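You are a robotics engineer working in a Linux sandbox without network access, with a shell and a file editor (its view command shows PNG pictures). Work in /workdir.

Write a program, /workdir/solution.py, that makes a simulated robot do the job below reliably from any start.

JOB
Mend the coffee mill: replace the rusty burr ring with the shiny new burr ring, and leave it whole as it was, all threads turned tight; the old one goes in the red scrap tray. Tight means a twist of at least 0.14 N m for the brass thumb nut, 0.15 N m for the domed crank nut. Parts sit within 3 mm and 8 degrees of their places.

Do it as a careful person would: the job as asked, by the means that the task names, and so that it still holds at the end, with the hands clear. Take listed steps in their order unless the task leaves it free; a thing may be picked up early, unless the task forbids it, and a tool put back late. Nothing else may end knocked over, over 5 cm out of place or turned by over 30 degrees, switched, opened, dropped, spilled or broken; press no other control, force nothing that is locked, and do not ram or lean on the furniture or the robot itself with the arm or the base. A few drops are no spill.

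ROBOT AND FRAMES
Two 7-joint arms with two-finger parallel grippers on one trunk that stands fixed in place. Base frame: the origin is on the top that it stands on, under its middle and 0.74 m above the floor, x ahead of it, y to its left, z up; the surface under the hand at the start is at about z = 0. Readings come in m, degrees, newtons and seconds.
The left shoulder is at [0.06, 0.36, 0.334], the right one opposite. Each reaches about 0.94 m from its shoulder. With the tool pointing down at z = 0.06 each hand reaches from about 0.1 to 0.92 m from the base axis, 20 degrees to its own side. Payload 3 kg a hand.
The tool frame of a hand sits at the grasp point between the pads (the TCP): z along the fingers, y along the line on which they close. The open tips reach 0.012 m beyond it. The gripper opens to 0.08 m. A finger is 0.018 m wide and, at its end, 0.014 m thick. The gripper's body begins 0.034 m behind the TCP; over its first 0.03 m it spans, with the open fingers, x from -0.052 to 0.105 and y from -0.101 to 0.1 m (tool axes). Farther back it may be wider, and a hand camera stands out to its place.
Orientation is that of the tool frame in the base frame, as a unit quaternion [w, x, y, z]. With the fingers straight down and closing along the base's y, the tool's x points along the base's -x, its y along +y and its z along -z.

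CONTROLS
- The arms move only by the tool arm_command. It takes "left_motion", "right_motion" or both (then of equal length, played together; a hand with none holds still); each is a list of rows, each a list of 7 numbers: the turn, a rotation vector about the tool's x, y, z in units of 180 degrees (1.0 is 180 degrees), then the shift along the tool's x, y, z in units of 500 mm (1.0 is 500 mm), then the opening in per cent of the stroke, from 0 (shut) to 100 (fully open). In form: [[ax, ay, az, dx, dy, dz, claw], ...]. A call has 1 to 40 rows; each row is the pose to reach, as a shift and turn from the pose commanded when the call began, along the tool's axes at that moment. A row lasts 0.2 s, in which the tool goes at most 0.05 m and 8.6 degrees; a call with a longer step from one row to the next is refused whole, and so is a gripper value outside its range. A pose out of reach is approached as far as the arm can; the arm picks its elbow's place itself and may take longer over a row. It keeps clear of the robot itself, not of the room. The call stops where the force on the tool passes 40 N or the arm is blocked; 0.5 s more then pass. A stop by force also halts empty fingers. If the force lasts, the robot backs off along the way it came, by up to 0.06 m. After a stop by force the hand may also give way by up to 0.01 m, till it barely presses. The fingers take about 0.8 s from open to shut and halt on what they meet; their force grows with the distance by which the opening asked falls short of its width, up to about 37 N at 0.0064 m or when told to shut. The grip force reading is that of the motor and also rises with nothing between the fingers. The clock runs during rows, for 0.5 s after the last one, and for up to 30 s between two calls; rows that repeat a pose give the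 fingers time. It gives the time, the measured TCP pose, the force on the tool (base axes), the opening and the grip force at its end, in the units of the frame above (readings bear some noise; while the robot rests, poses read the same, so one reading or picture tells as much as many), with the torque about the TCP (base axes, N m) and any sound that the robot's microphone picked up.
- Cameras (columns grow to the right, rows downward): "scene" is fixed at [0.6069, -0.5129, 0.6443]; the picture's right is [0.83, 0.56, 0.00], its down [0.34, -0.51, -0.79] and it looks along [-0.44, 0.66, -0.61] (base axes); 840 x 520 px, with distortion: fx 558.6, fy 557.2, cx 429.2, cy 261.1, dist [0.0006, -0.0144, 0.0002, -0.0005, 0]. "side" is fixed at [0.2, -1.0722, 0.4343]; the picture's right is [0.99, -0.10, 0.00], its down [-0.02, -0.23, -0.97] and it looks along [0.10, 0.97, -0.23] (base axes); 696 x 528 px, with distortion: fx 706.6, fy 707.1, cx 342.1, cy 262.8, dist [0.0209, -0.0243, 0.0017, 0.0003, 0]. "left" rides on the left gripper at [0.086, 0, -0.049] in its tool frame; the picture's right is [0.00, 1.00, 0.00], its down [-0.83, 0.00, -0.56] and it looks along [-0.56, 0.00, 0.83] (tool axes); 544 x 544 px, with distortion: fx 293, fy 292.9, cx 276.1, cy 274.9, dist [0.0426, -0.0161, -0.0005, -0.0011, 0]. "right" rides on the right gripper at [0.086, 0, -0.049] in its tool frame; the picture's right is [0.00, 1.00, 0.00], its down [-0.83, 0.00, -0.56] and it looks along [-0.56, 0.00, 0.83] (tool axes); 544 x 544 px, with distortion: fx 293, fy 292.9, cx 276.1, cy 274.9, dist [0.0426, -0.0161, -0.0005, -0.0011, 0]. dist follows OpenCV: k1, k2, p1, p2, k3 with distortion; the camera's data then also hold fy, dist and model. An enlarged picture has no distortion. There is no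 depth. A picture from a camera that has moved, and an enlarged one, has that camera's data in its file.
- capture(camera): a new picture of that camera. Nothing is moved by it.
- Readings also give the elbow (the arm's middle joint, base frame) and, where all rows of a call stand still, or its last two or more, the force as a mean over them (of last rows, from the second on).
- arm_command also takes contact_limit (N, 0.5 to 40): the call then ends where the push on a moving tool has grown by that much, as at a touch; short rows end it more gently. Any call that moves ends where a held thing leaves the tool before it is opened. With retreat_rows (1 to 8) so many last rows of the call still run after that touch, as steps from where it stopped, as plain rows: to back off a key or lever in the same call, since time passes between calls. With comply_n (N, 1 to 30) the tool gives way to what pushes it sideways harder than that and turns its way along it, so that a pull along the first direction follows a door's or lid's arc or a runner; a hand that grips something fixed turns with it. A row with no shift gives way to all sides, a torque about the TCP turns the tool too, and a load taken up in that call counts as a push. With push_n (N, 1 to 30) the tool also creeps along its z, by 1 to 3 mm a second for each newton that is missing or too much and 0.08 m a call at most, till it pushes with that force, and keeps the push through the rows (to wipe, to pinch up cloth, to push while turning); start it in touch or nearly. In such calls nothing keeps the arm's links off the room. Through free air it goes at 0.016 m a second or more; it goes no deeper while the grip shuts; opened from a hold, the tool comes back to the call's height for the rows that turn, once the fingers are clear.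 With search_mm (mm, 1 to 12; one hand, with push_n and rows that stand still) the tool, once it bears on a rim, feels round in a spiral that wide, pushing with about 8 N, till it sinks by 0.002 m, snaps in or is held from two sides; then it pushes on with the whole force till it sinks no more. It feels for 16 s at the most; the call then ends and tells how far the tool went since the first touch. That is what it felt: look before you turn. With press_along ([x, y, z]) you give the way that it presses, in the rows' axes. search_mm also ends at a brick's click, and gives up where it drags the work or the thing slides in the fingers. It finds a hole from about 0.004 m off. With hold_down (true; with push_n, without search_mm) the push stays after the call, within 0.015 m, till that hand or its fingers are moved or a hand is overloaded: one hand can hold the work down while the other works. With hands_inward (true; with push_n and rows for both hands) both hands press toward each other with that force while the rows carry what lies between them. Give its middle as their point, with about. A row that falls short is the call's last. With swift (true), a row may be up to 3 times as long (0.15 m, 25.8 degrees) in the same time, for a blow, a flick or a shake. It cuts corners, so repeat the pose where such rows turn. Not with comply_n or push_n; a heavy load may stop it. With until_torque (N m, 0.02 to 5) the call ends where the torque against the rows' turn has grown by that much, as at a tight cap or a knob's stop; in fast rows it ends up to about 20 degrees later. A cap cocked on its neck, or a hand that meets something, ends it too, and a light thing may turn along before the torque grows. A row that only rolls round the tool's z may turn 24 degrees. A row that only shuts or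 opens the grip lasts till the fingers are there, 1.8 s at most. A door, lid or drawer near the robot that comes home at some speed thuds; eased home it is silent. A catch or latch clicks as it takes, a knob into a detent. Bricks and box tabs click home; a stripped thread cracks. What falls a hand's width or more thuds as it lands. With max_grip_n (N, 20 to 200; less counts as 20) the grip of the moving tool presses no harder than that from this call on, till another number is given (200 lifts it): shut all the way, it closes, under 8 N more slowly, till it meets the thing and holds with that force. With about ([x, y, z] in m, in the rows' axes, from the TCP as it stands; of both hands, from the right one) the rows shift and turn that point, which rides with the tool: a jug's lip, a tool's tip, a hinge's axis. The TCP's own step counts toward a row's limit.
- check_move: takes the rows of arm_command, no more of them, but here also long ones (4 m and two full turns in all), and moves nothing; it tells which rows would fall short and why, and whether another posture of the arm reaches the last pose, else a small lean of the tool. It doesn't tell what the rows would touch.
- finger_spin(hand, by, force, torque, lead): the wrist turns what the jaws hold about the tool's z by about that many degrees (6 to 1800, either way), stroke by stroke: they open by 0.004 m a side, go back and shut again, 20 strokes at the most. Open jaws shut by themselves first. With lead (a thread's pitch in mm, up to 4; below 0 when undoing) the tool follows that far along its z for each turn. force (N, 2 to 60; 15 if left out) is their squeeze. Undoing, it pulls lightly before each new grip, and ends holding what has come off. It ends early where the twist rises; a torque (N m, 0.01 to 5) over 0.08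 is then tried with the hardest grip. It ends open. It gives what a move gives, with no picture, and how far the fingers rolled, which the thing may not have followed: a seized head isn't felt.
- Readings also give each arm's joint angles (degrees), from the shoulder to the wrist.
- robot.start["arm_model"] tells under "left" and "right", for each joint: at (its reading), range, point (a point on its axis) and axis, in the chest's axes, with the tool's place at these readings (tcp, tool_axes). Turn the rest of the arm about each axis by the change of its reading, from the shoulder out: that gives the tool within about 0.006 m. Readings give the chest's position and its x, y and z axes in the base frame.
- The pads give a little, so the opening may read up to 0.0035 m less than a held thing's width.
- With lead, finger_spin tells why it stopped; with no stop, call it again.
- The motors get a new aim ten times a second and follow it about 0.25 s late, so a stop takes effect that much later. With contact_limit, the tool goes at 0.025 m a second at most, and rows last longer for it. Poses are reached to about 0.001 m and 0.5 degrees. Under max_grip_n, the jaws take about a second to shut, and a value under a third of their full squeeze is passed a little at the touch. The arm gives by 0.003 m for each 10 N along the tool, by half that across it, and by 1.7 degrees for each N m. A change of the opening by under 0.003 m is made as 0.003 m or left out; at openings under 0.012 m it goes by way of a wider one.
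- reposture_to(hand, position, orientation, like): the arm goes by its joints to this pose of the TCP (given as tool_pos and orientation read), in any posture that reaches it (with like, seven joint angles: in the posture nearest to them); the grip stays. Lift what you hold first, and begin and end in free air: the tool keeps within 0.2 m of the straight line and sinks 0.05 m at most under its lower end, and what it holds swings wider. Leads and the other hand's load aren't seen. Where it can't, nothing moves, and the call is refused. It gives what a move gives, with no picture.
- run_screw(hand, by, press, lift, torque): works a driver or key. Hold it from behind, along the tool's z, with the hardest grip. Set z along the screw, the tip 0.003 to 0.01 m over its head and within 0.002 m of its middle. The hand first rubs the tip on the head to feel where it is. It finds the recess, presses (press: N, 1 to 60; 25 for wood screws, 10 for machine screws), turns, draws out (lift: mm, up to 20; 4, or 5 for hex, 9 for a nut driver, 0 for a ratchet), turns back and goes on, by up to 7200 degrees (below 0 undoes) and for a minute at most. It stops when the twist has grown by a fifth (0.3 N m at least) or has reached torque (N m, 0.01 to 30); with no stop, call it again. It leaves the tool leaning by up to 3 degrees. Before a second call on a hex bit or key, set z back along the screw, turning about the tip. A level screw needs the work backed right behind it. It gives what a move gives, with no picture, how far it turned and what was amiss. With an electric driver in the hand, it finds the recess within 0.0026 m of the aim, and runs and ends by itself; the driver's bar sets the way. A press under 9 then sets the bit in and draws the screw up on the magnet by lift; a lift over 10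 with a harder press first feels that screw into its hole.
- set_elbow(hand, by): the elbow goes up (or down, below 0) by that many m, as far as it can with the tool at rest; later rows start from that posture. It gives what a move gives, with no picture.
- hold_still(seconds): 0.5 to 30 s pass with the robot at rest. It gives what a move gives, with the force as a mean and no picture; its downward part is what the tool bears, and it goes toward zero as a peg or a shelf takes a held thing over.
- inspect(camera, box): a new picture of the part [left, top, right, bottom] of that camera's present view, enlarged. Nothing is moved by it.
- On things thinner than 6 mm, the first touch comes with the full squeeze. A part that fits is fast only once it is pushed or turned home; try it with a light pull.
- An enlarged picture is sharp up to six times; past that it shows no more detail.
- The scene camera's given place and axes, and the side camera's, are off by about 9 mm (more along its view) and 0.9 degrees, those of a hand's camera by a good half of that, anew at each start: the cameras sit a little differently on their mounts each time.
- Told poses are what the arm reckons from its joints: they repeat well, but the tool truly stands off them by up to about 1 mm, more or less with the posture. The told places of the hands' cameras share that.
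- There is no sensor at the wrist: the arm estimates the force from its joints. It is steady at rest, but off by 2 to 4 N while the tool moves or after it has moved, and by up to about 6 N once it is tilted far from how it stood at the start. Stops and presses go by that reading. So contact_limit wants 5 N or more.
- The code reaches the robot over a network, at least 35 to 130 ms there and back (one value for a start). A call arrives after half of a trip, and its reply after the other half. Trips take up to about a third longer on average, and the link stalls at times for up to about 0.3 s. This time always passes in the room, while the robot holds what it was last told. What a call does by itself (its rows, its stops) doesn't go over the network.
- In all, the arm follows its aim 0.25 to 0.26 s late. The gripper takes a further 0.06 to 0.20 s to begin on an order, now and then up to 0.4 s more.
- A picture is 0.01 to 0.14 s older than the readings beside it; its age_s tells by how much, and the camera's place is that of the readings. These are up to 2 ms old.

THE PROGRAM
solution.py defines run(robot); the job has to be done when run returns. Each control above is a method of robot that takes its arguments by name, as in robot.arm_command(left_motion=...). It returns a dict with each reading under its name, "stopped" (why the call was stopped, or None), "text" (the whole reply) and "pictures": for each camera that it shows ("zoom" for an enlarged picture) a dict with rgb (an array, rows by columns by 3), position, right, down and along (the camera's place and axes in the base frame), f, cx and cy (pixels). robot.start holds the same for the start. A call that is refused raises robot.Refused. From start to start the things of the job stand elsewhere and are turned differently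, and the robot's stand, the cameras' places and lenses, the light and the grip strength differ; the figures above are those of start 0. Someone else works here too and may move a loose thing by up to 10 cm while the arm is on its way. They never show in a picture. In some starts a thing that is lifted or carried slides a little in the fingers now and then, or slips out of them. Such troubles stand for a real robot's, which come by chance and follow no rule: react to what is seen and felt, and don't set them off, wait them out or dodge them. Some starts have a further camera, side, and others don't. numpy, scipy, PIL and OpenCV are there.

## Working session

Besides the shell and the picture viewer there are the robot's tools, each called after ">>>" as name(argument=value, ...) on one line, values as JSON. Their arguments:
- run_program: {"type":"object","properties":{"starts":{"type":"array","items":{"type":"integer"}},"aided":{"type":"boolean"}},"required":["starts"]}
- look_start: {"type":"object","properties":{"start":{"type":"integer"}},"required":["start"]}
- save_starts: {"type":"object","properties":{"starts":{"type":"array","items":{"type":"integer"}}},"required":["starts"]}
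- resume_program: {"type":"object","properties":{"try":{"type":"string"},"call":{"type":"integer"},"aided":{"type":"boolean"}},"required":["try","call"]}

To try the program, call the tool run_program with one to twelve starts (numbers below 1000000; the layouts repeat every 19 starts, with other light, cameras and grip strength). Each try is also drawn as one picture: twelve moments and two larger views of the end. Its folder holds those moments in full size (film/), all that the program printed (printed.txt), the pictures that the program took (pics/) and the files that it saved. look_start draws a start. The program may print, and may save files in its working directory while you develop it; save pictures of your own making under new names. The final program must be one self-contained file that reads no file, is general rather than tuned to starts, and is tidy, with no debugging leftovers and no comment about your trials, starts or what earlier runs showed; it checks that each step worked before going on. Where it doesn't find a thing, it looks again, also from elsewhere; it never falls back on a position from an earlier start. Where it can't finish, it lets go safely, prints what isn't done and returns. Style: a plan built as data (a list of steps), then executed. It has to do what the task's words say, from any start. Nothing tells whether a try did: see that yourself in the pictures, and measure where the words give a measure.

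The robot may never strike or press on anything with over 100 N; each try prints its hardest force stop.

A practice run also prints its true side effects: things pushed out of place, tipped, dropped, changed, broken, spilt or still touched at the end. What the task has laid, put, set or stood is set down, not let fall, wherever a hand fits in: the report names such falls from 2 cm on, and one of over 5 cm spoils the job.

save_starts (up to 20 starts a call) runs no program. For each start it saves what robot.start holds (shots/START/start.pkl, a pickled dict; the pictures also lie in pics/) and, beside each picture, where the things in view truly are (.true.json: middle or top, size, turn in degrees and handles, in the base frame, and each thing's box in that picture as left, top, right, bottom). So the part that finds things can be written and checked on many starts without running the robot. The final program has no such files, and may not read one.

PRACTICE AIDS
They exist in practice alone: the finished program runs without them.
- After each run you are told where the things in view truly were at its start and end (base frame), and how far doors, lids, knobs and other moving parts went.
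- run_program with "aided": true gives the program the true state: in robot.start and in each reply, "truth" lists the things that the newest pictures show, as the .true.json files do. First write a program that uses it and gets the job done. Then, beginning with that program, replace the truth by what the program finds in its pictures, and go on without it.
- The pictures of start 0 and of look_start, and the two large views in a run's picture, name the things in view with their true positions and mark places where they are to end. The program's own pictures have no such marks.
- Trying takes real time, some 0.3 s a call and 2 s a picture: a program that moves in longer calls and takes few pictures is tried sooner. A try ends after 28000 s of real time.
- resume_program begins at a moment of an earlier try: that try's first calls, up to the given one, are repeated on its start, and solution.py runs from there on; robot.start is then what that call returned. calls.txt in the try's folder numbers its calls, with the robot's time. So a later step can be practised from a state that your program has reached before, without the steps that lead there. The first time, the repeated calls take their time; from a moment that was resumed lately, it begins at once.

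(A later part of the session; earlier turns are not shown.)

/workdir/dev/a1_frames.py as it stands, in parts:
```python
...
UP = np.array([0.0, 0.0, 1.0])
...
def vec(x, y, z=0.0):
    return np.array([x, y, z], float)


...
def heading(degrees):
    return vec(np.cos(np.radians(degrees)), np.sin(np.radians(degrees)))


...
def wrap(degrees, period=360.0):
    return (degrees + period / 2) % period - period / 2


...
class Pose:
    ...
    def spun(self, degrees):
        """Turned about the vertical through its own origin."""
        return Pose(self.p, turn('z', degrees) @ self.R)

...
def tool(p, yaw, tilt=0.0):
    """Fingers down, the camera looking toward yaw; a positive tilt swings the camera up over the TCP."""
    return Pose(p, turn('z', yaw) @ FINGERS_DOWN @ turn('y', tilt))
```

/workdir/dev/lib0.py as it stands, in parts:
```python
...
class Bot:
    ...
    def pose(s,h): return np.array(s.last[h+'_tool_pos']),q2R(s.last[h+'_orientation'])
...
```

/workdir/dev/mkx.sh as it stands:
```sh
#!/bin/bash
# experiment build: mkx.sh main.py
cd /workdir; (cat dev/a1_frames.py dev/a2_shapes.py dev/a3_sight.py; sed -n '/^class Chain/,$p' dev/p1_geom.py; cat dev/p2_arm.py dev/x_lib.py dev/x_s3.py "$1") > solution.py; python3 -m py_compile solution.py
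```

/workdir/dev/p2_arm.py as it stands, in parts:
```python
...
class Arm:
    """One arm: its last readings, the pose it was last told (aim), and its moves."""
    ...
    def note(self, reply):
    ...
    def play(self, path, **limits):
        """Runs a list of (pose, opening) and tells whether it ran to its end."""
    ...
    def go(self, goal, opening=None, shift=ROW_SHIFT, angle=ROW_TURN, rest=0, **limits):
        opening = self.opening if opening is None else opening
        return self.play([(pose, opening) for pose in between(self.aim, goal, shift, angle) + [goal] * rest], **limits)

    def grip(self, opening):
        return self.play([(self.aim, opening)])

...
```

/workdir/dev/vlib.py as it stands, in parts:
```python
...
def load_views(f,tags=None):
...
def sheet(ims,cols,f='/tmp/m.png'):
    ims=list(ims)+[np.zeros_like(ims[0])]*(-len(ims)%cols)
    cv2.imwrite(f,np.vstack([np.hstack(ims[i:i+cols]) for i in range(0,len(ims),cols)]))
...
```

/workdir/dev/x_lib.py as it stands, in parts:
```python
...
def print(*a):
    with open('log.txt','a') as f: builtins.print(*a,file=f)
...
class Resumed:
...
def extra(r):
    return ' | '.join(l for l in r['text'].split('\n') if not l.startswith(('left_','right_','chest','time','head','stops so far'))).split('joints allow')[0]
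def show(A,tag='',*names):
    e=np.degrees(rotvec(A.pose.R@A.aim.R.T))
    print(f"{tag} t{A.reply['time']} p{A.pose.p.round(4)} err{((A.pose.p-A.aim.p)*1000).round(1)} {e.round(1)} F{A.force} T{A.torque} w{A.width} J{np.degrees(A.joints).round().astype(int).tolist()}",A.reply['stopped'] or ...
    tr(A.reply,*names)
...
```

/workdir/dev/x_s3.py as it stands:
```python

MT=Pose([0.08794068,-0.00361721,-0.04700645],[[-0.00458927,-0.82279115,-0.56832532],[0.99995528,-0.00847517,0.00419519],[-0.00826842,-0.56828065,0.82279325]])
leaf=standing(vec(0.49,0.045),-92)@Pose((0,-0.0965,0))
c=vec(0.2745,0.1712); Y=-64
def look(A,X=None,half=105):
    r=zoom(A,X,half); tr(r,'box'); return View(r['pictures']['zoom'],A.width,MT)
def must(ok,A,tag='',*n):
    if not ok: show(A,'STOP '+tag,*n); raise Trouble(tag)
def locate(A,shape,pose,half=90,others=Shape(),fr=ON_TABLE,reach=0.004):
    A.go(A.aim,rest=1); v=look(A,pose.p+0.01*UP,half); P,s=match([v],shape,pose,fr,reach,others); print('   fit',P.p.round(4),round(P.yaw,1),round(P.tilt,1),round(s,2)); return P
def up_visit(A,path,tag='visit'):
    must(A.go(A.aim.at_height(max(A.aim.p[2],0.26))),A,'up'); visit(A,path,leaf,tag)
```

View /tmp/m.png

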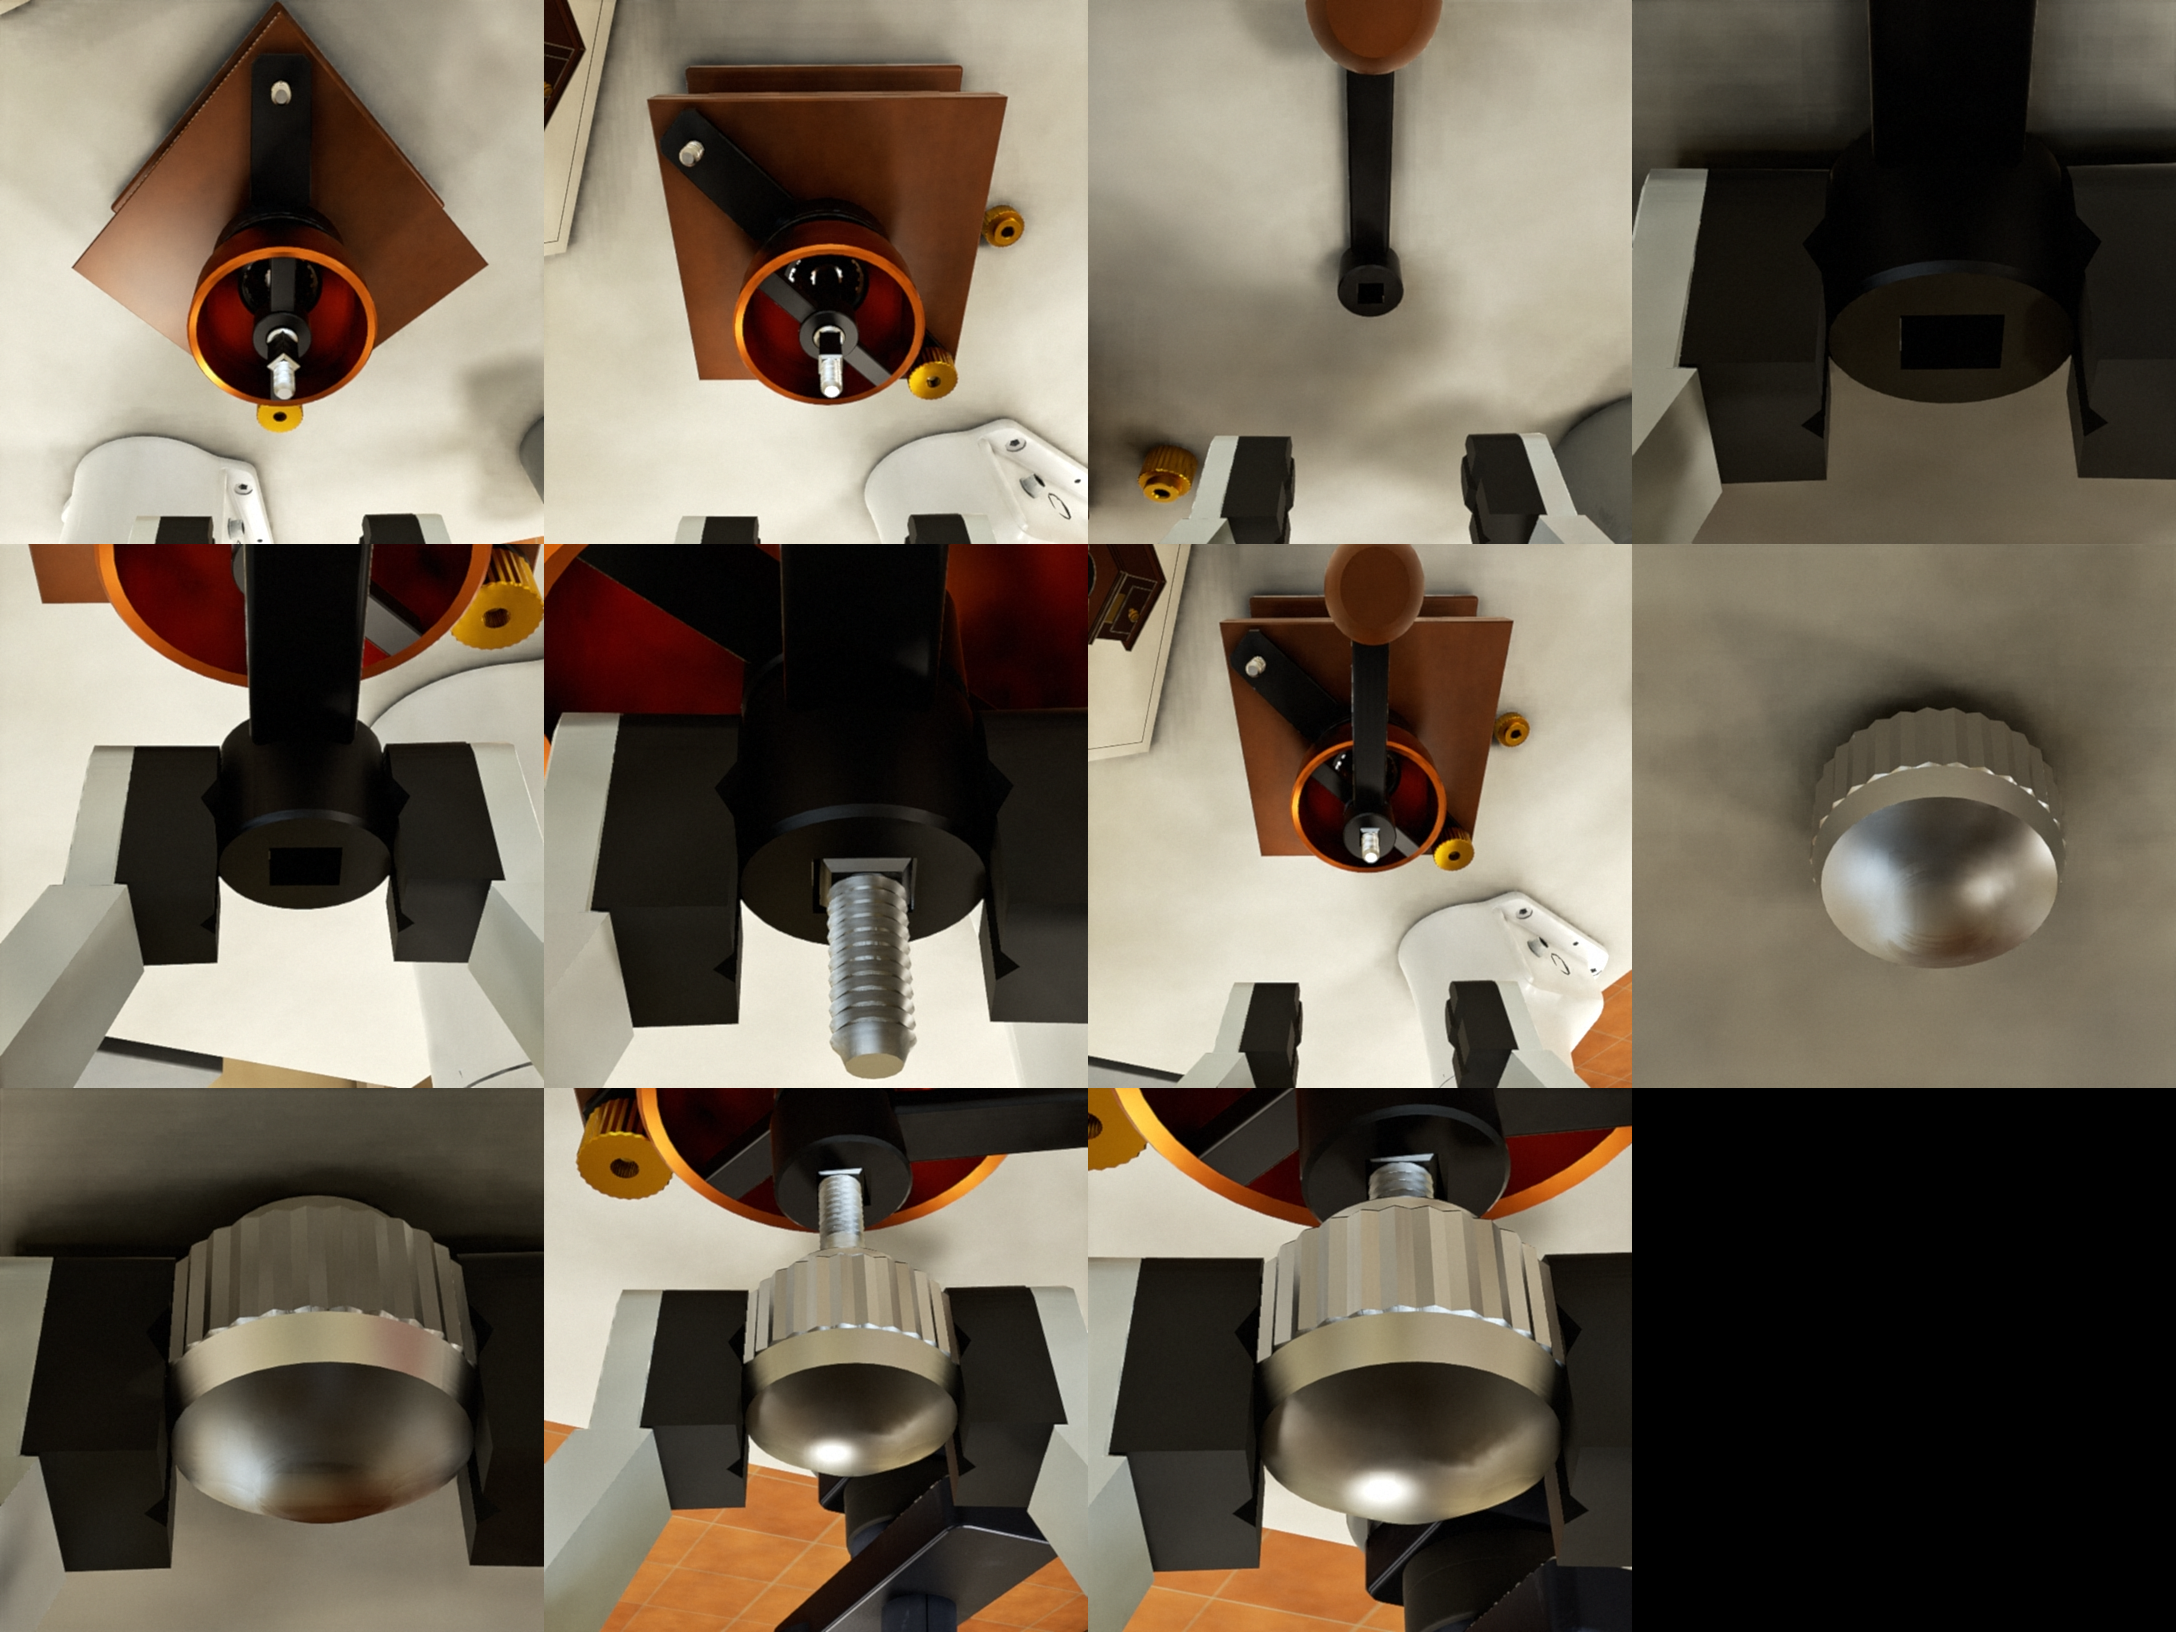

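```bash
cd /workdir; cat > /tmp/x7.py <<'E'
def st(A):
    return [(x['name'][:6],x['centre'],x['yaw'],x['tilt']) for x in A.reply.get('truth',[]) if ('crank' in x['name'] or 'box' in x['name']) and x['centre'][2]>0.05]
def main(robot):
    robot=Resumed(robot); A=Arm(robot,'right'); A.opening=0.02
    c=vec(0.2736,0.1712); y=205; A.aim=tool(c+0.182*UP,y); o=0.0043*heading(y)
    A.go(tool(c+0.192*UP,y)); A.go(tool(c+o+0.192*UP,y),rest=1); print(st(A))
    for z in (0.184,0.182,0.181,0.180,0.179):
        must(A.go(tool(c+o+z*UP,y),shift=0.001,rest=1),A); show(A,f'z{z}'); print(st(A))
        if A.force[2]>7: break
    A.grip(0.036); print(st(A)); z=0.1795; A.go(tool(c+z*UP,220),angle=23.9); A.grip(0.03)
    for i in range(18):
        z1=max(z-0.001*167/360,0.174)
        A.grip(0.0); T0=A.torque[2]
        ok=A.go(tool(c+z1*UP,220-167),0.0,angle=23.9 if i<8 else 12,until_torque=0.15); T1=A.torque[2]; F=A.force.copy(); n1=st(A); e=wrap(A.pose.yaw-(220-167)); msg=extra(A.reply)[:150]
        A.grip(0.032); T2=A.torque[2]
        print(i,ok,f'z{z1:.4f} T {T0:.2f} {T1:.2f} {T2:.2f} d {T1-T2:.2f} F{F} lag{e:.1f}',n1,msg,A.reply['time'])
        if not ok and n1[-1][1][2]<0.1712 and i>12: break
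        must(A.go(tool(c+z1*UP,220),0.032,angle=23.9),A); z=z1
E
dev/mkx.sh /tmp/x7.py
```

```text
(no output)
```

>>> resume_program(try="024_start3", call=398, aided=true)

```text
start 3: the program ran to its end; ended at 707 s after 9 calls; force stops 0; side effects: none; picture: runs/025_start3/film.png
truly, at the start (base frame, m): coffee mill box middle [0.275, 0.17, 0.087], turned -64.0 degrees; grounds drawer middle [0.26, 0.163, 0.031], turned -64.0 degrees; shiny new burr ring middle [0.262, -0.001, 0.011], turned 11.0 degrees; copper hopper middle [0.275, 0.17, 0.118], turned -19.0 degrees; mill crank middle [0.292, 0.134, 0.166], turned -64.0 degrees; brass thumb nut middle [0.339, 0.148, 0.103], turned -64.0 degrees; brass thumb nut middle [0.211, 0.192, 0.103], turned -64.0 degrees; domed crank nut middle [0.275, 0.17, 0.171], turned -64.0 degrees; rusty burr ring middle [0.275, 0.17, 0.093], turned -64.0 degrees; scrap top [0.176, -0.197, 0.004], turned -63.0 degrees; leaflet middle [0.49, 0.045, 0.133], turned -92.0 degrees
truly, at the end (base frame, m): coffee mill box middle [0.273, 0.171, 0.087], turned -64.0 degrees; grounds drawer middle [0.259, 0.164, 0.031], turned -64.0 degrees; shiny new burr ring middle [0.273, 0.171, 0.093], turned -64.0 degrees; copper hopper middle [0.273, 0.171, 0.118], turned -20.0 degrees; mill crank middle [0.291, 0.134, 0.163], turned -64.0 degrees; brass thumb nut middle [0.209, 0.193, 0.103], turned -68.0 degrees; brass thumb nut middle [0.171, 0.139, 0.008], turned -29.0 degrees; domed crank nut middle [0.273, 0.171, 0.177], turned 131.0 degrees; rusty burr ring middle [0.176, -0.197, 0.015], turned 27.0 degrees; scrap top [0.176, -0.197, 0.004], turned -63.0 degrees; leaflet middle [0.497, 0.057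, 0.133], turned -90.0 degrees; red scrap tray middle [0.176, -0.197, 0.011], turned -63.0 degrees
EXC
```

```bash
cd /workdir; cat runs/025_start3/log.txt | sed "s/('coffee', .0.273, 0.171, 0.087., -64.0, 0), //" | cut -c1-330; tail -2 runs/025_start3/calls.txt
```

```text
[('mill c', [0.291, 0.134, 0.163], -64.0, 5), ('domed ', [0.273, 0.171, 0.188], 131.0, 0)]
z0.184 t701.5 p[0.2699 0.1695 0.1841] err[0.2 0.1 0.1] [-0.1 -0.1 -0.2] F[ 2.1 -3.1  2.7] T[0.36 0.22 0.01] w0.023 J[68, 15, 1, 123, -1, 43, -136]  right 
[('mill c', [0.291, 0.134, 0.163], -64.0, 5), ('domed ', [0.273, 0.171, 0.18], 131.0, 0)]
z0.182 t702.9 p[0.2697 0.1695 0.1826] err[-0.   0.1  0.6] [-0.1 -0.1 -0.3] F[ 2.1 -2.7  2.3] T[ 0.34  0.3  -0.04] w0.023 J[68, 15, 1, 123, -1, 42, -136]  right 
[('mill c', [0.291, 0.134, 0.163], -64.0, 5), ('domed ', [0.273, 0.171, 0.179], 131.0, 0)]
z0.181 t704.1 p[0.2693 0.1692 0.1807] err[-0.4 -0.2 -0.3] [-0.1 -0.  -0.2] F[ 1.5 -2.9  0.6] T[0.38 0.37 0.  ] w0.023 J[68, 15, 1, 123, -1, 42, -136]  right 
[('mill c', [0.291, 0.134, 0.163], -64.0, 5), ('domed ', [0.273, 0.171, 0.177], 131.0, 0)]
z0.18 t705.2 p[0.2693 0.1692 0.1807] err[-0.4 -0.2  0.7] [-0.1 -0.1 -0.2] F[ 1.9 -2.9  2. ] T[0.39 0.37 0.  ] w0.023 J[67, 15, 1, 123, -1, 42, -136]  right 
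[('mill c', [0.291, 0.134, 0.163], -64.0, 5), ('domed ', [0.273, 0.171, 0.177], 131.0, 0)]
z0.179 t706.4 p[0.2693 0.1692 0.1807] err[-0.4 -0.2  1.7] [-0.1 -0.1 -0.2] F[ 1.8 -3.6  4.7] T[0.41 0.37 0.02] w0.023 J[67, 15, 1, 123, -1, 42, -136]  right 
[('mill c', [0.291, 0.134, 0.163], -64.0, 5), ('domed ', [0.273, 0.171, 0.177], 131.0, 0)]
[('mill c', [0.291, 0.134, 0.163], -64.0, 5), ('domed ', [0.273, 0.171, 0.177], 131.0, 0)]
ile "solution.py", line 580, in main
    A.grip(0.036); print(st(A)); z=0.1795; A.go(tool(c+z*UP,220),angle=23.9); A.grip(0.03)
                                           ~~~~^^^^^^^^^^^^^^^^^^^^^^^^^^^^^
  File "solution.py", line 499, in go
    return self.play([(pose, opening) for pose in between(self.aim, goal, shift, angle) + [goal] * rest], **limits)
           ~~~~~~~~~^^^^^^^^^^^^^^^^^^^^^^^^^^^^^^^^^^^^^^^^^^^^^^^^^^^^^^^^^^^^^^^^^^^^^^^^^^^^^^^^^^^^^^^^^^^^^^^
  File "solution.py", line 490, in play
    self.note(self.robot.arm_command(**self.rows(part), **limits))
              ~~~~~~~~~~~~~~~~~~~~~~^^^^^^^^^^^^^^^^^^^^^^^^^^^^^
           ~~~~~~~~~~~~^^
Refused: row 1 steps farther than a row can; nothing moved

405 706.4 s arm_command
406 707.4 s arm_command
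```

```bash
cd /workdir; python3 - <<'E'
s=open('/tmp/x7.py').read()
a=s.index("    c=vec(0.2736"); b=s.index("    for i in range(18)")
s=s[:a]+"    c=vec(0.2736,0.1712); A.opening=0.036; A.aim=tool(c+0.0043*heading(205)+0.179*UP,205); robot.capture(camera='right'); z=0.1795; A.go(tool(c+z*UP,220)); A.grip(0.03)\n"+s[b:]
open('/tmp/x7.py','w').write(s)
E
dev/mkx.sh /tmp/x7.py
```

```text
(no output)
```

>>> resume_program(try="025_start3", call=406, aided=true)

```text
start 3: the program ran to its end; ended at 802 s after 58 calls; force stops 0; side effects: none; picture: runs/026_start3/film.png
truly, at the start (base frame, m): coffee mill box middle [0.275, 0.17, 0.087], turned -64.0 degrees; grounds drawer middle [0.26, 0.163, 0.031], turned -64.0 degrees; shiny new burr ring middle [0.262, -0.001, 0.011], turned 11.0 degrees; copper hopper middle [0.275, 0.17, 0.118], turned -19.0 degrees; mill crank middle [0.292, 0.134, 0.166], turned -64.0 degrees; brass thumb nut middle [0.339, 0.148, 0.103], turned -64.0 degrees; brass thumb nut middle [0.211, 0.192, 0.103], turned -64.0 degrees; domed crank nut middle [0.275, 0.17, 0.171], turned -64.0 degrees; rusty burr ring middle [0.275, 0.17, 0.093], turned -64.0 degrees; scrap top [0.176, -0.197, 0.004], turned -63.0 degrees; leaflet middle [0.49, 0.045, 0.133], turned -92.0 degrees
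truly, at the end (base frame, m): coffee mill box middle [0.273, 0.171, 0.087], turned -64.0 degrees; grounds drawer middle [0.259, 0.164, 0.031], turned -64.0 degrees; shiny new burr ring middle [0.273, 0.171, 0.093], turned -64.0 degrees; copper hopper middle [0.273, 0.171, 0.118], turned -20.0 degrees; mill crank middle [0.291, 0.134, 0.164], turned -64.0 degrees; brass thumb nut middle [0.209, 0.193, 0.103], turned -68.0 degrees; brass thumb nut middle [0.171, 0.139, 0.008], turned -29.0 degrees; domed crank nut middle [0.273, 0.171, 0.171], turned 42.0 degrees; rusty burr ring middle [0.176, -0.197, 0.015], turned 27.0 degrees; scrap top [0.176, -0.197, 0.004], turned -63.0 degrees; leaflet middle [0.497, 0.057, 0.133], turned -90.0 degrees; red scrap tray middle [0.176, -0.197, 0.011], turned -63.0 degrees
```

```bash
cd /workdir; cat runs/026_start3/log.txt | sed "s/('coffee', .0.273, 0.171, 0.087., -64.0, 0), //" | cut -c1-330; tail -2 runs/026_start3/calls.txt
```

```text
0 False z0.1790 T -0.17 -0.06 -0.07 d 0.01 F[ 0.5 -1.3  0.8] lag-101.8 [('mill c', [0.291, 0.134, 0.163], -64.0, 5), ('domed ', [0.273, 0.171, 0.176], 42.0, 0)] right  713.3
1 True z0.1786 T -0.13 -0.08 -0.05 d -0.03 F[-3.8 -7.5  5.8] lag179.7 [('mill c', [0.291, 0.134, 0.163], -64.0, 5), ('domed ', [0.273, 0.171, 0.176], -125.0, 0)] right  720.4
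2 True z0.1781 T 0.03 -0.05 -0.04 d -0.01 F[-3.9 -5.2  1.2] lag179.6 [('mill c', [0.291, 0.134, 0.163], -64.0, 5), ('domed ', [0.273, 0.171, 0.175], 67.0, 0)] right  727.1
3 True z0.1776 T -0.11 -0.09 -0.07 d -0.02 F[-2.5 -5.8  1.6] lag179.9 [('mill c', [0.291, 0.134, 0.163], -64.0, 5), ('domed ', [0.273, 0.171, 0.175], -101.0, 0)] right  734.5
4 True z0.1772 T 0.07 0.01 0.00 d 0.01 F[-2.7 -3.1  0.7] lag179.8 [('mill c', [0.291, 0.134, 0.163], -64.0, 5), ('domed ', [0.273, 0.171, 0.175], 92.0, 0)] right  741.1
5 False z0.1767 T -0.09 -0.02 -0.09 d 0.07 F[ 0.6 -3.   1.7] lag-139.6 [('mill c', [0.291, 0.134, 0.163], -64.0, 5), ('domed ', [0.273, 0.171, 0.174], -35.0, 0)] right  747.7
6 False z0.1763 T -0.14 -0.06 -0.06 d 0.00 F[-0.4 -1.4  1.1] lag-81.1 [('mill c', [0.291, 0.134, 0.163], -64.0, 5), ('domed ', [0.273, 0.171, 0.174], -103.0, 0)] right  753.2
7 True z0.1758 T -0.04 -0.05 -0.02 d -0.03 F[-2.3 -6.8  1.5] lag179.7 [('mill c', [0.291, 0.134, 0.163], -64.0, 5), ('domed ', [0.273, 0.171, 0.174], 90.0, 0)] right  758.8
8 True z0.1753 T -0.02 -0.05 -0.09 d 0.04 F[-2.7 -4.   1.5] lag179.9 [('mill c', [0.291, 0.134, 0.163], -64.0, 5), ('domed ', [0.273, 0.171, 0.173], -79.0, 0)] right  766.6
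9 False z0.1749 T -0.05 -0.03 0.04 d -0.07 F[ 0.5 -2.7 -0.1] lag-154.2 [('mill c', [0.291, 0.134, 0.163], -64.0, 5), ('domed ', [0.273, 0.171, 0.173], 140.0, 0)] right  773.9
10 True z0.1744 T 0.02 -0.10 -0.04 d -0.06 F[-2.6 -1.8  2.1] lag-179.9 [('mill c', [0.291, 0.134, 0.164], -64.0, 4), ('domed ', [0.273, 0.171, 0.172], -27.0, 0)] right  781.0
11 False z0.1740 T -0.05 -0.01 -0.02 d 0.01 F[ 0.6 -1.3  2.1] lag-111.9 [('mill c', [0.291, 0.134, 0.164], -64.0, 4), ('domed ', [0.273, 0.171, 0.172], -127.0, 0)] right  788.2
12 True z0.1740 T -0.05 0.01 0.06 d -0.05 F[-3.  -2.8  1.3] lag179.8 [('mill c', [0.291, 0.134, 0.164], -64.0, 3), ('domed ', [0.273, 0.171, 0.171], 66.0, 0)] right  795.9
13 False z0.1740 T -0.15 0.06 0.04 d 0.02 F[-0.6 -2.   2.2] lag-36.6 [('mill c', [0.291, 0.134, 0.164], -64.0, 2), ('domed ', [0.273, 0.171, 0.171], 42.0, 0)] right  801.5
463 800.1 s arm_command
464 801.5 s arm_command
```

```bash
cd /workdir; cat > /tmp/x8.py <<'E'
def st(A):
    return [(x['name'][:6],x['centre'],x['yaw'],x['tilt']) for x in A.reply.get('truth',[]) if ('crank' in x['name'] or 'box' in x['name']) and x['centre'][2]>0.05]
def main(robot):
    robot=Resumed(robot); A=Arm(robot,'right'); A.opening=0.032
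    c=vec(0.2736,0.1712); robot.capture(camera='right'); S=tool(c+0.174*UP,220)
    for prof in ([10,5,3,2,2],[10,5,3,2,2],[10,5,3,2,2],[23,12,6,3,2,2],[23,23,12,6,3,2,2],[23,23,12,4,2],[23,23,6,3],[5,3,2,2],[3,3,3],[5,5,5],[1,1,1,1],[23,23,23,23,12,6,3,2,2]):
        A.go(S,0.032); A.grip(0); T0=A.torque[2]
        ok=A.play([(S.spun(-a),0) for a in np.cumsum(prof)]); T1=A.torque[2]; F=A.force.copy(); n1=st(A); e=wrap(A.pose.yaw-A.aim.yaw); w=A.width
        A.grip(0.032); T2=A.torque[2]
        print(prof,ok,f'T {T0:.2f} {T1:.2f} {T2:.2f} d {T1-T2:.2f} F{F} lag{e:.1f} {wrap(A.pose.yaw-A.aim.yaw):.1f} w{w}',n1,A.reply['time'])
E
dev/mkx.sh /tmp/x8.py
```

```text
(no output)
```

>>> resume_program(try="026_start3", call=464, aided=true)

```text
start 3: the program ran to its end; ended at 862 s after 49 calls; force stops 0; side effects: none; picture: runs/027_start3/film.png
truly, at the start (base frame, m): coffee mill box middle [0.275, 0.17, 0.087], turned -64.0 degrees; grounds drawer middle [0.26, 0.163, 0.031], turned -64.0 degrees; shiny new burr ring middle [0.262, -0.001, 0.011], turned 11.0 degrees; copper hopper middle [0.275, 0.17, 0.118], turned -19.0 degrees; mill crank middle [0.292, 0.134, 0.166], turned -64.0 degrees; brass thumb nut middle [0.339, 0.148, 0.103], turned -64.0 degrees; brass thumb nut middle [0.211, 0.192, 0.103], turned -64.0 degrees; domed crank nut middle [0.275, 0.17, 0.171], turned -64.0 degrees; rusty burr ring middle [0.275, 0.17, 0.093], turned -64.0 degrees; scrap top [0.176, -0.197, 0.004], turned -63.0 degrees; leaflet middle [0.49, 0.045, 0.133], turned -92.0 degrees
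truly, at the end (base frame, m): coffee mill box middle [0.273, 0.171, 0.087], turned -67.0 degrees; grounds drawer middle [0.259, 0.165, 0.031], turned -67.0 degrees; shiny new burr ring middle [0.274, 0.171, 0.093], turned -67.0 degrees; copper hopper middle [0.273, 0.171, 0.118], turned -22.0 degrees; mill crank middle [0.283, 0.132, 0.165], turned -76.0 degrees; brass thumb nut middle [0.21, 0.196, 0.103], turned -70.0 degrees; brass thumb nut middle [0.171, 0.139, 0.008], turned -29.0 degrees; domed crank nut middle [0.273, 0.171, 0.17], turned 35.0 degrees; rusty burr ring middle [0.176, -0.197, 0.015], turned 27.0 degrees; scrap top [0.176, -0.197, 0.004], turned -63.0 degrees; leaflet middle [0.497, 0.057, 0.133], turned -90.0 degrees; red scrap tray middle [0.176, -0.197, 0.011], turned -63.0 degrees
```

```bash
cd /workdir; cat runs/027_start3/log.txt | sed "s/('coffee', .0.273, 0.171, 0.087., -64.0, 0), //" | cut -c1-330; tail -2 runs/027_start3/calls.txt
```

```text
[10, 5, 3, 2, 2] True T -0.03 -0.01 0.03 d -0.04 F[-1.  -2.2  2.1] lag-0.3 -0.3 w0.0232 [('mill c', [0.291, 0.134, 0.164], -64.0, 2), ('domed ', [0.273, 0.171, 0.171], 20.0, 0)] 806.9
[10, 5, 3, 2, 2] True T 0.00 -0.07 -0.08 d 0.01 F[ 0.9 -3.8  1.7] lag-0.3 -0.3 w0.023 [('mill c', [0.291, 0.134, 0.164], -64.0, 2), ('domed ', [0.273, 0.171, 0.171], -3.0, 0)] 811.6
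[10, 5, 3, 2, 2] True T -0.10 0.02 0.04 d -0.02 F[ 0.  -1.5  0.9] lag-0.2 -0.2 w0.023 [('mill c', [0.291, 0.134, 0.164], -64.0, 2), ('domed ', [0.273, 0.171, 0.171], -25.0, 0)] 816.5
[23, 12, 6, 3, 2, 2] True T -0.06 -0.15 -0.12 d -0.03 F[-0.5 -1.3  1.8] lag-0.1 -0.1 w0.0232 [('mill c', [0.291, 0.134, 0.165], -64.0, 2), ('domed ', [0.273, 0.171, 0.171], -73.0, 0)] 821.4
[23, 23, 12, 6, 3, 2, 2] True T -0.13 -0.12 -0.14 d 0.02 F[ 0.4 -4.   0.4] lag-0.3 -0.3 w0.0231 [('mill c', [0.291, 0.134, 0.165], -65.0, 1), ('domed ', [0.273, 0.171, 0.171], -144.0, 0)] 827.2
[23, 23, 12, 4, 2] True T 0.03 -0.11 -0.14 d 0.03 F[-0.1 -1.8  1.1] lag-0.2 -0.2 w0.0232 [('mill c', [0.29, 0.134, 0.166], -66.0, 0), ('domed ', [0.273, 0.171, 0.171], 152.0, 0)] 833.1
[23, 23, 6, 3] True T -0.01 -0.02 -0.07 d 0.05 F[ 1.8 -2.2  1. ] lag-0.1 -0.1 w0.0231 [('mill c', [0.289, 0.134, 0.166], -67.0, 0), ('domed ', [0.273, 0.171, 0.171], 97.0, 0)] 838.5
[5, 3, 2, 2] True T -0.06 0.04 -0.15 d 0.19 F[ 0.7 -1.7 -0.4] lag0.0 -0.1 w0.0231 [('mill c', [0.288, 0.133, 0.166], -68.0, 0), ('domed ', [0.273, 0.171, 0.171], 85.0, 0)] 844.0
[3, 3, 3] True T -0.04 0.06 -0.19 d 0.25 F[ 1.2 -1.8  1.5] lag-0.0 -0.3 w0.0228 [('mill c', [0.287, 0.133, 0.166], -69.0, 0), ('domed ', [0.273, 0.171, 0.17], 76.0, 0)] 848.0
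[5, 5, 5] True T -0.09 0.03 -0.11 d 0.14 F[ 2.2 -1.9  2.4] lag-0.2 -0.2 w0.0228 [('mill c', [0.287, 0.133, 0.166], -70.0, 0), ('domed ', [0.273, 0.171, 0.17], 70.0, 0)] 852.5
[1, 1, 1, 1] True T -0.08 0.01 -0.10 d 0.11 F[-0.6 -1.9  1.3] lag0.2 -0.4 w0.0231 [('mill c', [0.286, 0.132, 0.166], -72.0, 0), ('domed ', [0.273, 0.171, 0.17], 68.0, 0)] 857.3
[23, 23, 23, 23, 12, 6, 3, 2, 2] True T -0.01 0.20 -0.08 d 0.28 F[-3.6 -0.9  0.9] lag0.3 -0.3 w0.023 [('coffee', [0.273, 0.171, 0.087], -67.0, 0), ('mill c', [0.283, 0.132, 0.165], -76.0, 0), ('domed ', [0.273, 0.171, 0.17], 35.0, 0)] 862.3
512 861.4 s arm_command
513 862.3 s arm_command
```

```bash
cd /workdir; sed -n '486,491p' runs/027_start3/calls.txt; cat > /tmp/x9.py <<'E'
def st(A):
    return [(x['name'][:6],x['centre'][2],x['yaw']) for x in A.reply.get('truth',[]) if ('crank' in x['name'] or 'box' in x['name']) and x['centre'][2]>0.05]
def main(robot):
    robot=Resumed(robot); A=Arm(robot,'right'); A.opening=0.032
    c=vec(0.2736,0.1712); robot.capture(camera='right'); S=tool(c+0.174*UP,220)
    A.go(S,0.032); A.grip(0); print(A.torque)
    for i in range(13):
        A.play([(A.aim.spun(-a),0) for a in (4,8,12)]); print(12*(i+1),f'T {A.torque[2]:.2f} F{A.force} lag{wrap(A.pose.yaw-A.aim.yaw):.1f} w{A.width}',st(A),A.reply['time'])
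    A.grip(0.032); print(A.torque)
    for i in range(2):
        A.note(robot.hold_still(seconds=5)); print(st(A))
    A.grip(0); print('undo',A.torque)
    for i in range(10):
        A.play([(A.aim.spun(a),0) for a in (4,8,12)]); print(12*(i+1),f'T {A.torque[2]:.2f} F{A.force} lag{wrap(A.pose.yaw-A.aim.yaw):.1f} w{A.width}',st(A),A.reply['time'])
    A.grip(0.032); print(A.torque)
E
dev/mkx.sh /tmp/x9.py
```

```text
486 829.6 s arm_command
487 830.6 s arm_command
488 832.1 s arm_command
489 833.1 s arm_command
490 835.2 s arm_command
491 836.2 s arm_command
```

>>> resume_program(try="027_start3", call=489, aided=true)

```text
start 3: the program ran to its end; ended at 878 s after 31 calls; force stops 0; side effects: none; picture: runs/028_start3/film.png
truly, at the start (base frame, m): coffee mill box middle [0.275, 0.17, 0.087], turned -64.0 degrees; grounds drawer middle [0.26, 0.163, 0.031], turned -64.0 degrees; shiny new burr ring middle [0.262, -0.001, 0.011], turned 11.0 degrees; copper hopper middle [0.275, 0.17, 0.118], turned -19.0 degrees; mill crank middle [0.292, 0.134, 0.166], turned -64.0 degrees; brass thumb nut middle [0.339, 0.148, 0.103], turned -64.0 degrees; brass thumb nut middle [0.211, 0.192, 0.103], turned -64.0 degrees; domed crank nut middle [0.275, 0.17, 0.171], turned -64.0 degrees; rusty burr ring middle [0.275, 0.17, 0.093], turned -64.0 degrees; scrap top [0.176, -0.197, 0.004], turned -63.0 degrees; leaflet middle [0.49, 0.045, 0.133], turned -92.0 degrees
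truly, at the end (base frame, m): coffee mill box middle [0.273, 0.171, 0.087], turned -64.0 degrees; grounds drawer middle [0.259, 0.164, 0.031], turned -65.0 degrees; shiny new burr ring middle [0.273, 0.171, 0.093], turned -64.0 degrees; copper hopper middle [0.273, 0.171, 0.118], turned -20.0 degrees; mill crank middle [0.288, 0.133, 0.166], turned -68.0 degrees; brass thumb nut middle [0.209, 0.193, 0.103], turned -68.0 degrees; brass thumb nut middle [0.171, 0.139, 0.008], turned -29.0 degrees; domed crank nut middle [0.273, 0.171, 0.171], turned 168.0 degrees; rusty burr ring middle [0.176, -0.197, 0.015], turned 27.0 degrees; scrap top [0.176, -0.197, 0.004], turned -63.0 degrees; leaflet middle [0.497, 0.057, 0.133], turned -90.0 degrees; red scrap tray middle [0.176, -0.197, 0.011], turned -63.0 degrees
```

```bash
cd /workdir; cat runs/028_start3/log.txt | cut -c1-230
```

```text
[ 0.1   0.11 -0.11]
12 T -0.01 F[-0.9 -1.5  0. ] lag0.2 w0.023 [('coffee', 0.087, -64.0), ('mill c', 0.166, -66.0), ('domed ', 0.171, 140.0)] 837.8
24 T 0.07 F[-1.4 -2.   0. ] lag0.2 w0.023 [('coffee', 0.087, -64.0), ('mill c', 0.166, -67.0), ('domed ', 0.171, 128.0)] 839.0
36 T -0.11 F[ 0.3 -0.9  1.6] lag0.0 w0.023 [('coffee', 0.087, -64.0), ('mill c', 0.166, -68.0), ('domed ', 0.171, 115.0)] 840.1
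48 T -0.10 F[ 1.2 -3.4  1.2] lag-0.0 w0.023 [('coffee', 0.087, -64.0), ('mill c', 0.166, -68.0), ('domed ', 0.171, 103.0)] 841.3
60 T 0.09 F[-0.5 -5.5  2.2] lag-0.0 w0.023 [('coffee', 0.087, -64.0), ('mill c', 0.166, -69.0), ('domed ', 0.171, 91.0)] 842.4
72 T -0.04 F[-0.8 -6.1  1.8] lag0.1 w0.023 [('coffee', 0.087, -64.0), ('mill c', 0.166, -70.0), ('domed ', 0.171, 80.0)] 843.6
84 T 0.09 F[-0.2 -5.7  1.9] lag0.2 w0.023 [('coffee', 0.087, -64.0), ('mill c', 0.166, -72.0), ('domed ', 0.17, 68.0)] 845.0
96 T 0.16 F[-0.6 -3.2  2.4] lag0.5 w0.023 [('coffee', 0.087, -64.0), ('mill c', 0.165, -73.0), ('domed ', 0.17, 58.0)] 846.1
108 T 0.17 F[-2.5 -1.4  2.8] lag0.4 w0.0231 [('coffee', 0.087, -64.0), ('mill c', 0.165, -73.0), ('domed ', 0.17, 57.0)] 847.4
120 T 0.21 F[-4.1 -3.7  1.3] lag0.6 w0.0228 [('coffee', 0.087, -64.0), ('mill c', 0.165, -74.0), ('domed ', 0.17, 56.0)] 848.5
132 T 0.26 F[-2.2 -3.9  1.4] lag0.5 w0.023 [('coffee', 0.087, -64.0), ('mill c', 0.165, -74.0), ('domed ', 0.17, 51.0)] 849.7
144 T 0.05 F[-3.8 -2.3  1.8] lag0.0 w0.0231 [('coffee', 0.087, -64.0), ('mill c', 0.165, -74.0), ('domed ', 0.17, 50.0)] 850.9
156 T 0.22 F[-1.  -2.7  0.7] lag0.4 w0.0228 [('coffee', 0.087, -64.0), ('mill c', 0.165, -74.0), ('domed ', 0.17, 50.0)] 852.0
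[0.05 0.07 0.03]
[('coffee', 0.087, -64.0), ('mill c', 0.165, -74.0), ('domed ', 0.17, 50.0)]
[('coffee', 0.087, -64.0), ('mill c', 0.165, -74.0), ('domed ', 0.17, 50.0)]
undo [0.14 0.   0.13]
12 T -0.14 F[0.9 0.2 0.9] lag-0.2 w0.0227 [('coffee', 0.087, -64.0), ('mill c', 0.165, -73.0), ('domed ', 0.17, 59.0)] 866.4
24 T -0.06 F[-2.  -3.3  0.1] lag0.1 w0.0227 [('coffee', 0.087, -64.0), ('mill c', 0.166, -72.0), ('domed ', 0.17, 72.0)] 867.7
36 T -0.15 F[-2.4 -1.4  0.7] lag-0.2 w0.0227 [('coffee', 0.087, -64.0), ('mill c', 0.166, -71.0), ('domed ', 0.171, 83.0)] 868.9
48 T -0.03 F[-2.3 -0.5  1.8] lag0.2 w0.0227 [('coffee', 0.087, -64.0), ('mill c', 0.166, -70.0), ('domed ', 0.171, 96.0)] 870.0
60 T 0.00 F[-2.7 -1.8  0.5] lag0.1 w0.0227 [('coffee', 0.087, -64.0), ('mill c', 0.166, -70.0), ('domed ', 0.171, 108.0)] 871.2
72 T -0.11 F[-1.8  0.3  1.2] lag0.1 w0.0227 [('coffee', 0.087, -64.0), ('mill c', 0.166, -69.0), ('domed ', 0.171, 120.0)] 872.3
84 T -0.08 F[-3.2 -2.1  1.4] lag0.1 w0.0227 [('coffee', 0.087, -64.0), ('mill c', 0.166, -69.0), ('domed ', 0.171, 132.0)] 873.5
96 T -0.05 F[-2.1 -0.5  1. ] lag0.3 w0.0227 [('coffee', 0.087, -64.0), ('mill c', 0.166, -68.0), ('domed ', 0.171, 144.0)] 874.6
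108 T -0.10 F[-2.4 -0.2  0.9] lag-0.1 w0.0227 [('coffee', 0.087, -64.0), ('mill c', 0.166, -68.0), ('domed ', 0.171, 155.0)] 875.8
120 T -0.11 F[-2.7 -3.9  3. ] lag0.4 w0.0227 [('coffee', 0.087, -64.0), ('mill c', 0.166, -68.0), ('domed ', 0.171, 168.0)] 877.0
[ 0.16  0.16 -0.04]
```

```bash
cd /workdir; sed -n '/^def main/,$p' runs/017_start10/solution.py | head -40; python3 - <<'E'
exec(open('dev/vlib.py').read())
ims=[]
for s in (10,11,12,15):
    V=load_views(f'runs/017_start{s}/views.pkl'); print([v.tag for v in V])
    ims+=[v.image[...,::-1].astype(np.uint8) for v in V if v.tag.startswith('survey')]
sheet(ims,4)
E
```

```text
def main(robot):
    print('wall',time.time())
    A=Arm(robot,'right'); L=Arm(robot,'left'); T={}; V=[]
    def seen(r):
        for x in r['truth']: T[x['name']]=x
    def keep(tag,r):
        seen(r); p=list(r['pictures'].values())[0]; V.append(dict(tag=tag,pic=p,tool=(A.pose.p,A.pose.R),width=A.width,truth=r['truth'])); pickle.dump(V,open('views.pkl','wb'))
    seen(robot.start)
    far=standing(vec(2,0),-90)
    g=tool(L.chain.shoulder*[1,1,0]+0.38*heading(125)+0.42*UP,125)
    Q,ok=L.chain.solve(g,np.radians([[-125,-20,0,140,0,70,0]]),40); L.swing(g,Q[0])
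    for p in [(0.35,-0.12,0.46),(0.35,0.18,0.46)]:
        g=tool(p,10,22); A.swing(g,best_posture(A.chain,[g],far)[0]); keep('survey',robot.capture(camera='right'))
        keep('surveyzoom',robot.inspect(camera='right',box=[126,40,426,340]))
    A.grip(0.04)
    l=T['leaflet']; leaf=standing(vec(*l['centre'][:2]),l['yaw'])@Pose((0,-0.0965,0))
    b=T['coffee mill box']; c=vec(*b['centre'][:2]); y=b['yaw']; az=bearing(c-A.chain.shoulder)
    def oracle(tag,path):
        r=best_posture(A.chain,path,leaf)
        if r is None or r[1]<1: print(tag,'model: none'); return
        for back in (0,0.04,0.08,0.12,0.16):
            g=path[0].shifted(back*heading(-50)); Q,ok=A.chain.solve(g,r[0][None])
            try: A.swing(g,Q[0]); break
            except robot.Refused as e: pass
        else: print(tag,r[1:],'REFUSED'); return
        t=robot.check_move(**A.rows([(p,0.03) for p in path]))['text']; print(tag,'back',back,'model',r[1:],np.degrees(r[0]).round(),A.reply['stopped'],t[:430].replace('\n',' '))
        ok=A.go(path[0]); 
        if not ok: show(A,'short')
        return ok
    ys=[az-30,az+40,az+110]
    if oracle('cal',[tool(c+0.23*UP,a) for a in ys]):
        for a in ys:
            ok=A.go(tool(c+0.23*UP,a),angle=23.9)
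            if not ok: show(A,'cal short')
            keep('cal',zoom(A,c+0.14*UP,170))
    for b_ in (0,180):
        n=c+0.068*heading(y+45+b_)
        oracle(f'nut{b_}',[tool(n+z*UP,y+225+d) for z,d in ((0.23,0),(0.18,0),(0.115,0),(0.115,-24),(0.115,-48),(0.115,0),(0.115,24),(0.115,48),(0.14,48))]); keep('nut',zoom(A,n+0.11*UP,100))
    for a in (0,180):
        oracle(f'ring{a}',[tool(c+z*UP+0.006*heading(y+a),y+a,45) for z in (0.23,0.2,0.15,0.106)])
['survey', 'surveyzoom', 'survey', 'surveyzoom', 'cal', 'cal', 'cal', 'nut', 'nut', 'newring']
['survey', 'surveyzoom', 'survey', 'surveyzoom', 'nut', 'nut', 'newring']
['survey', 'surveyzoom', 'survey', 'surveyzoom', 'cal', 'cal', 'cal', 'nut', 'nut', 'newring']
['survey', 'surveyzoom', 'survey', 'surveyzoom', 'nut', 'nut', 'newring']
```

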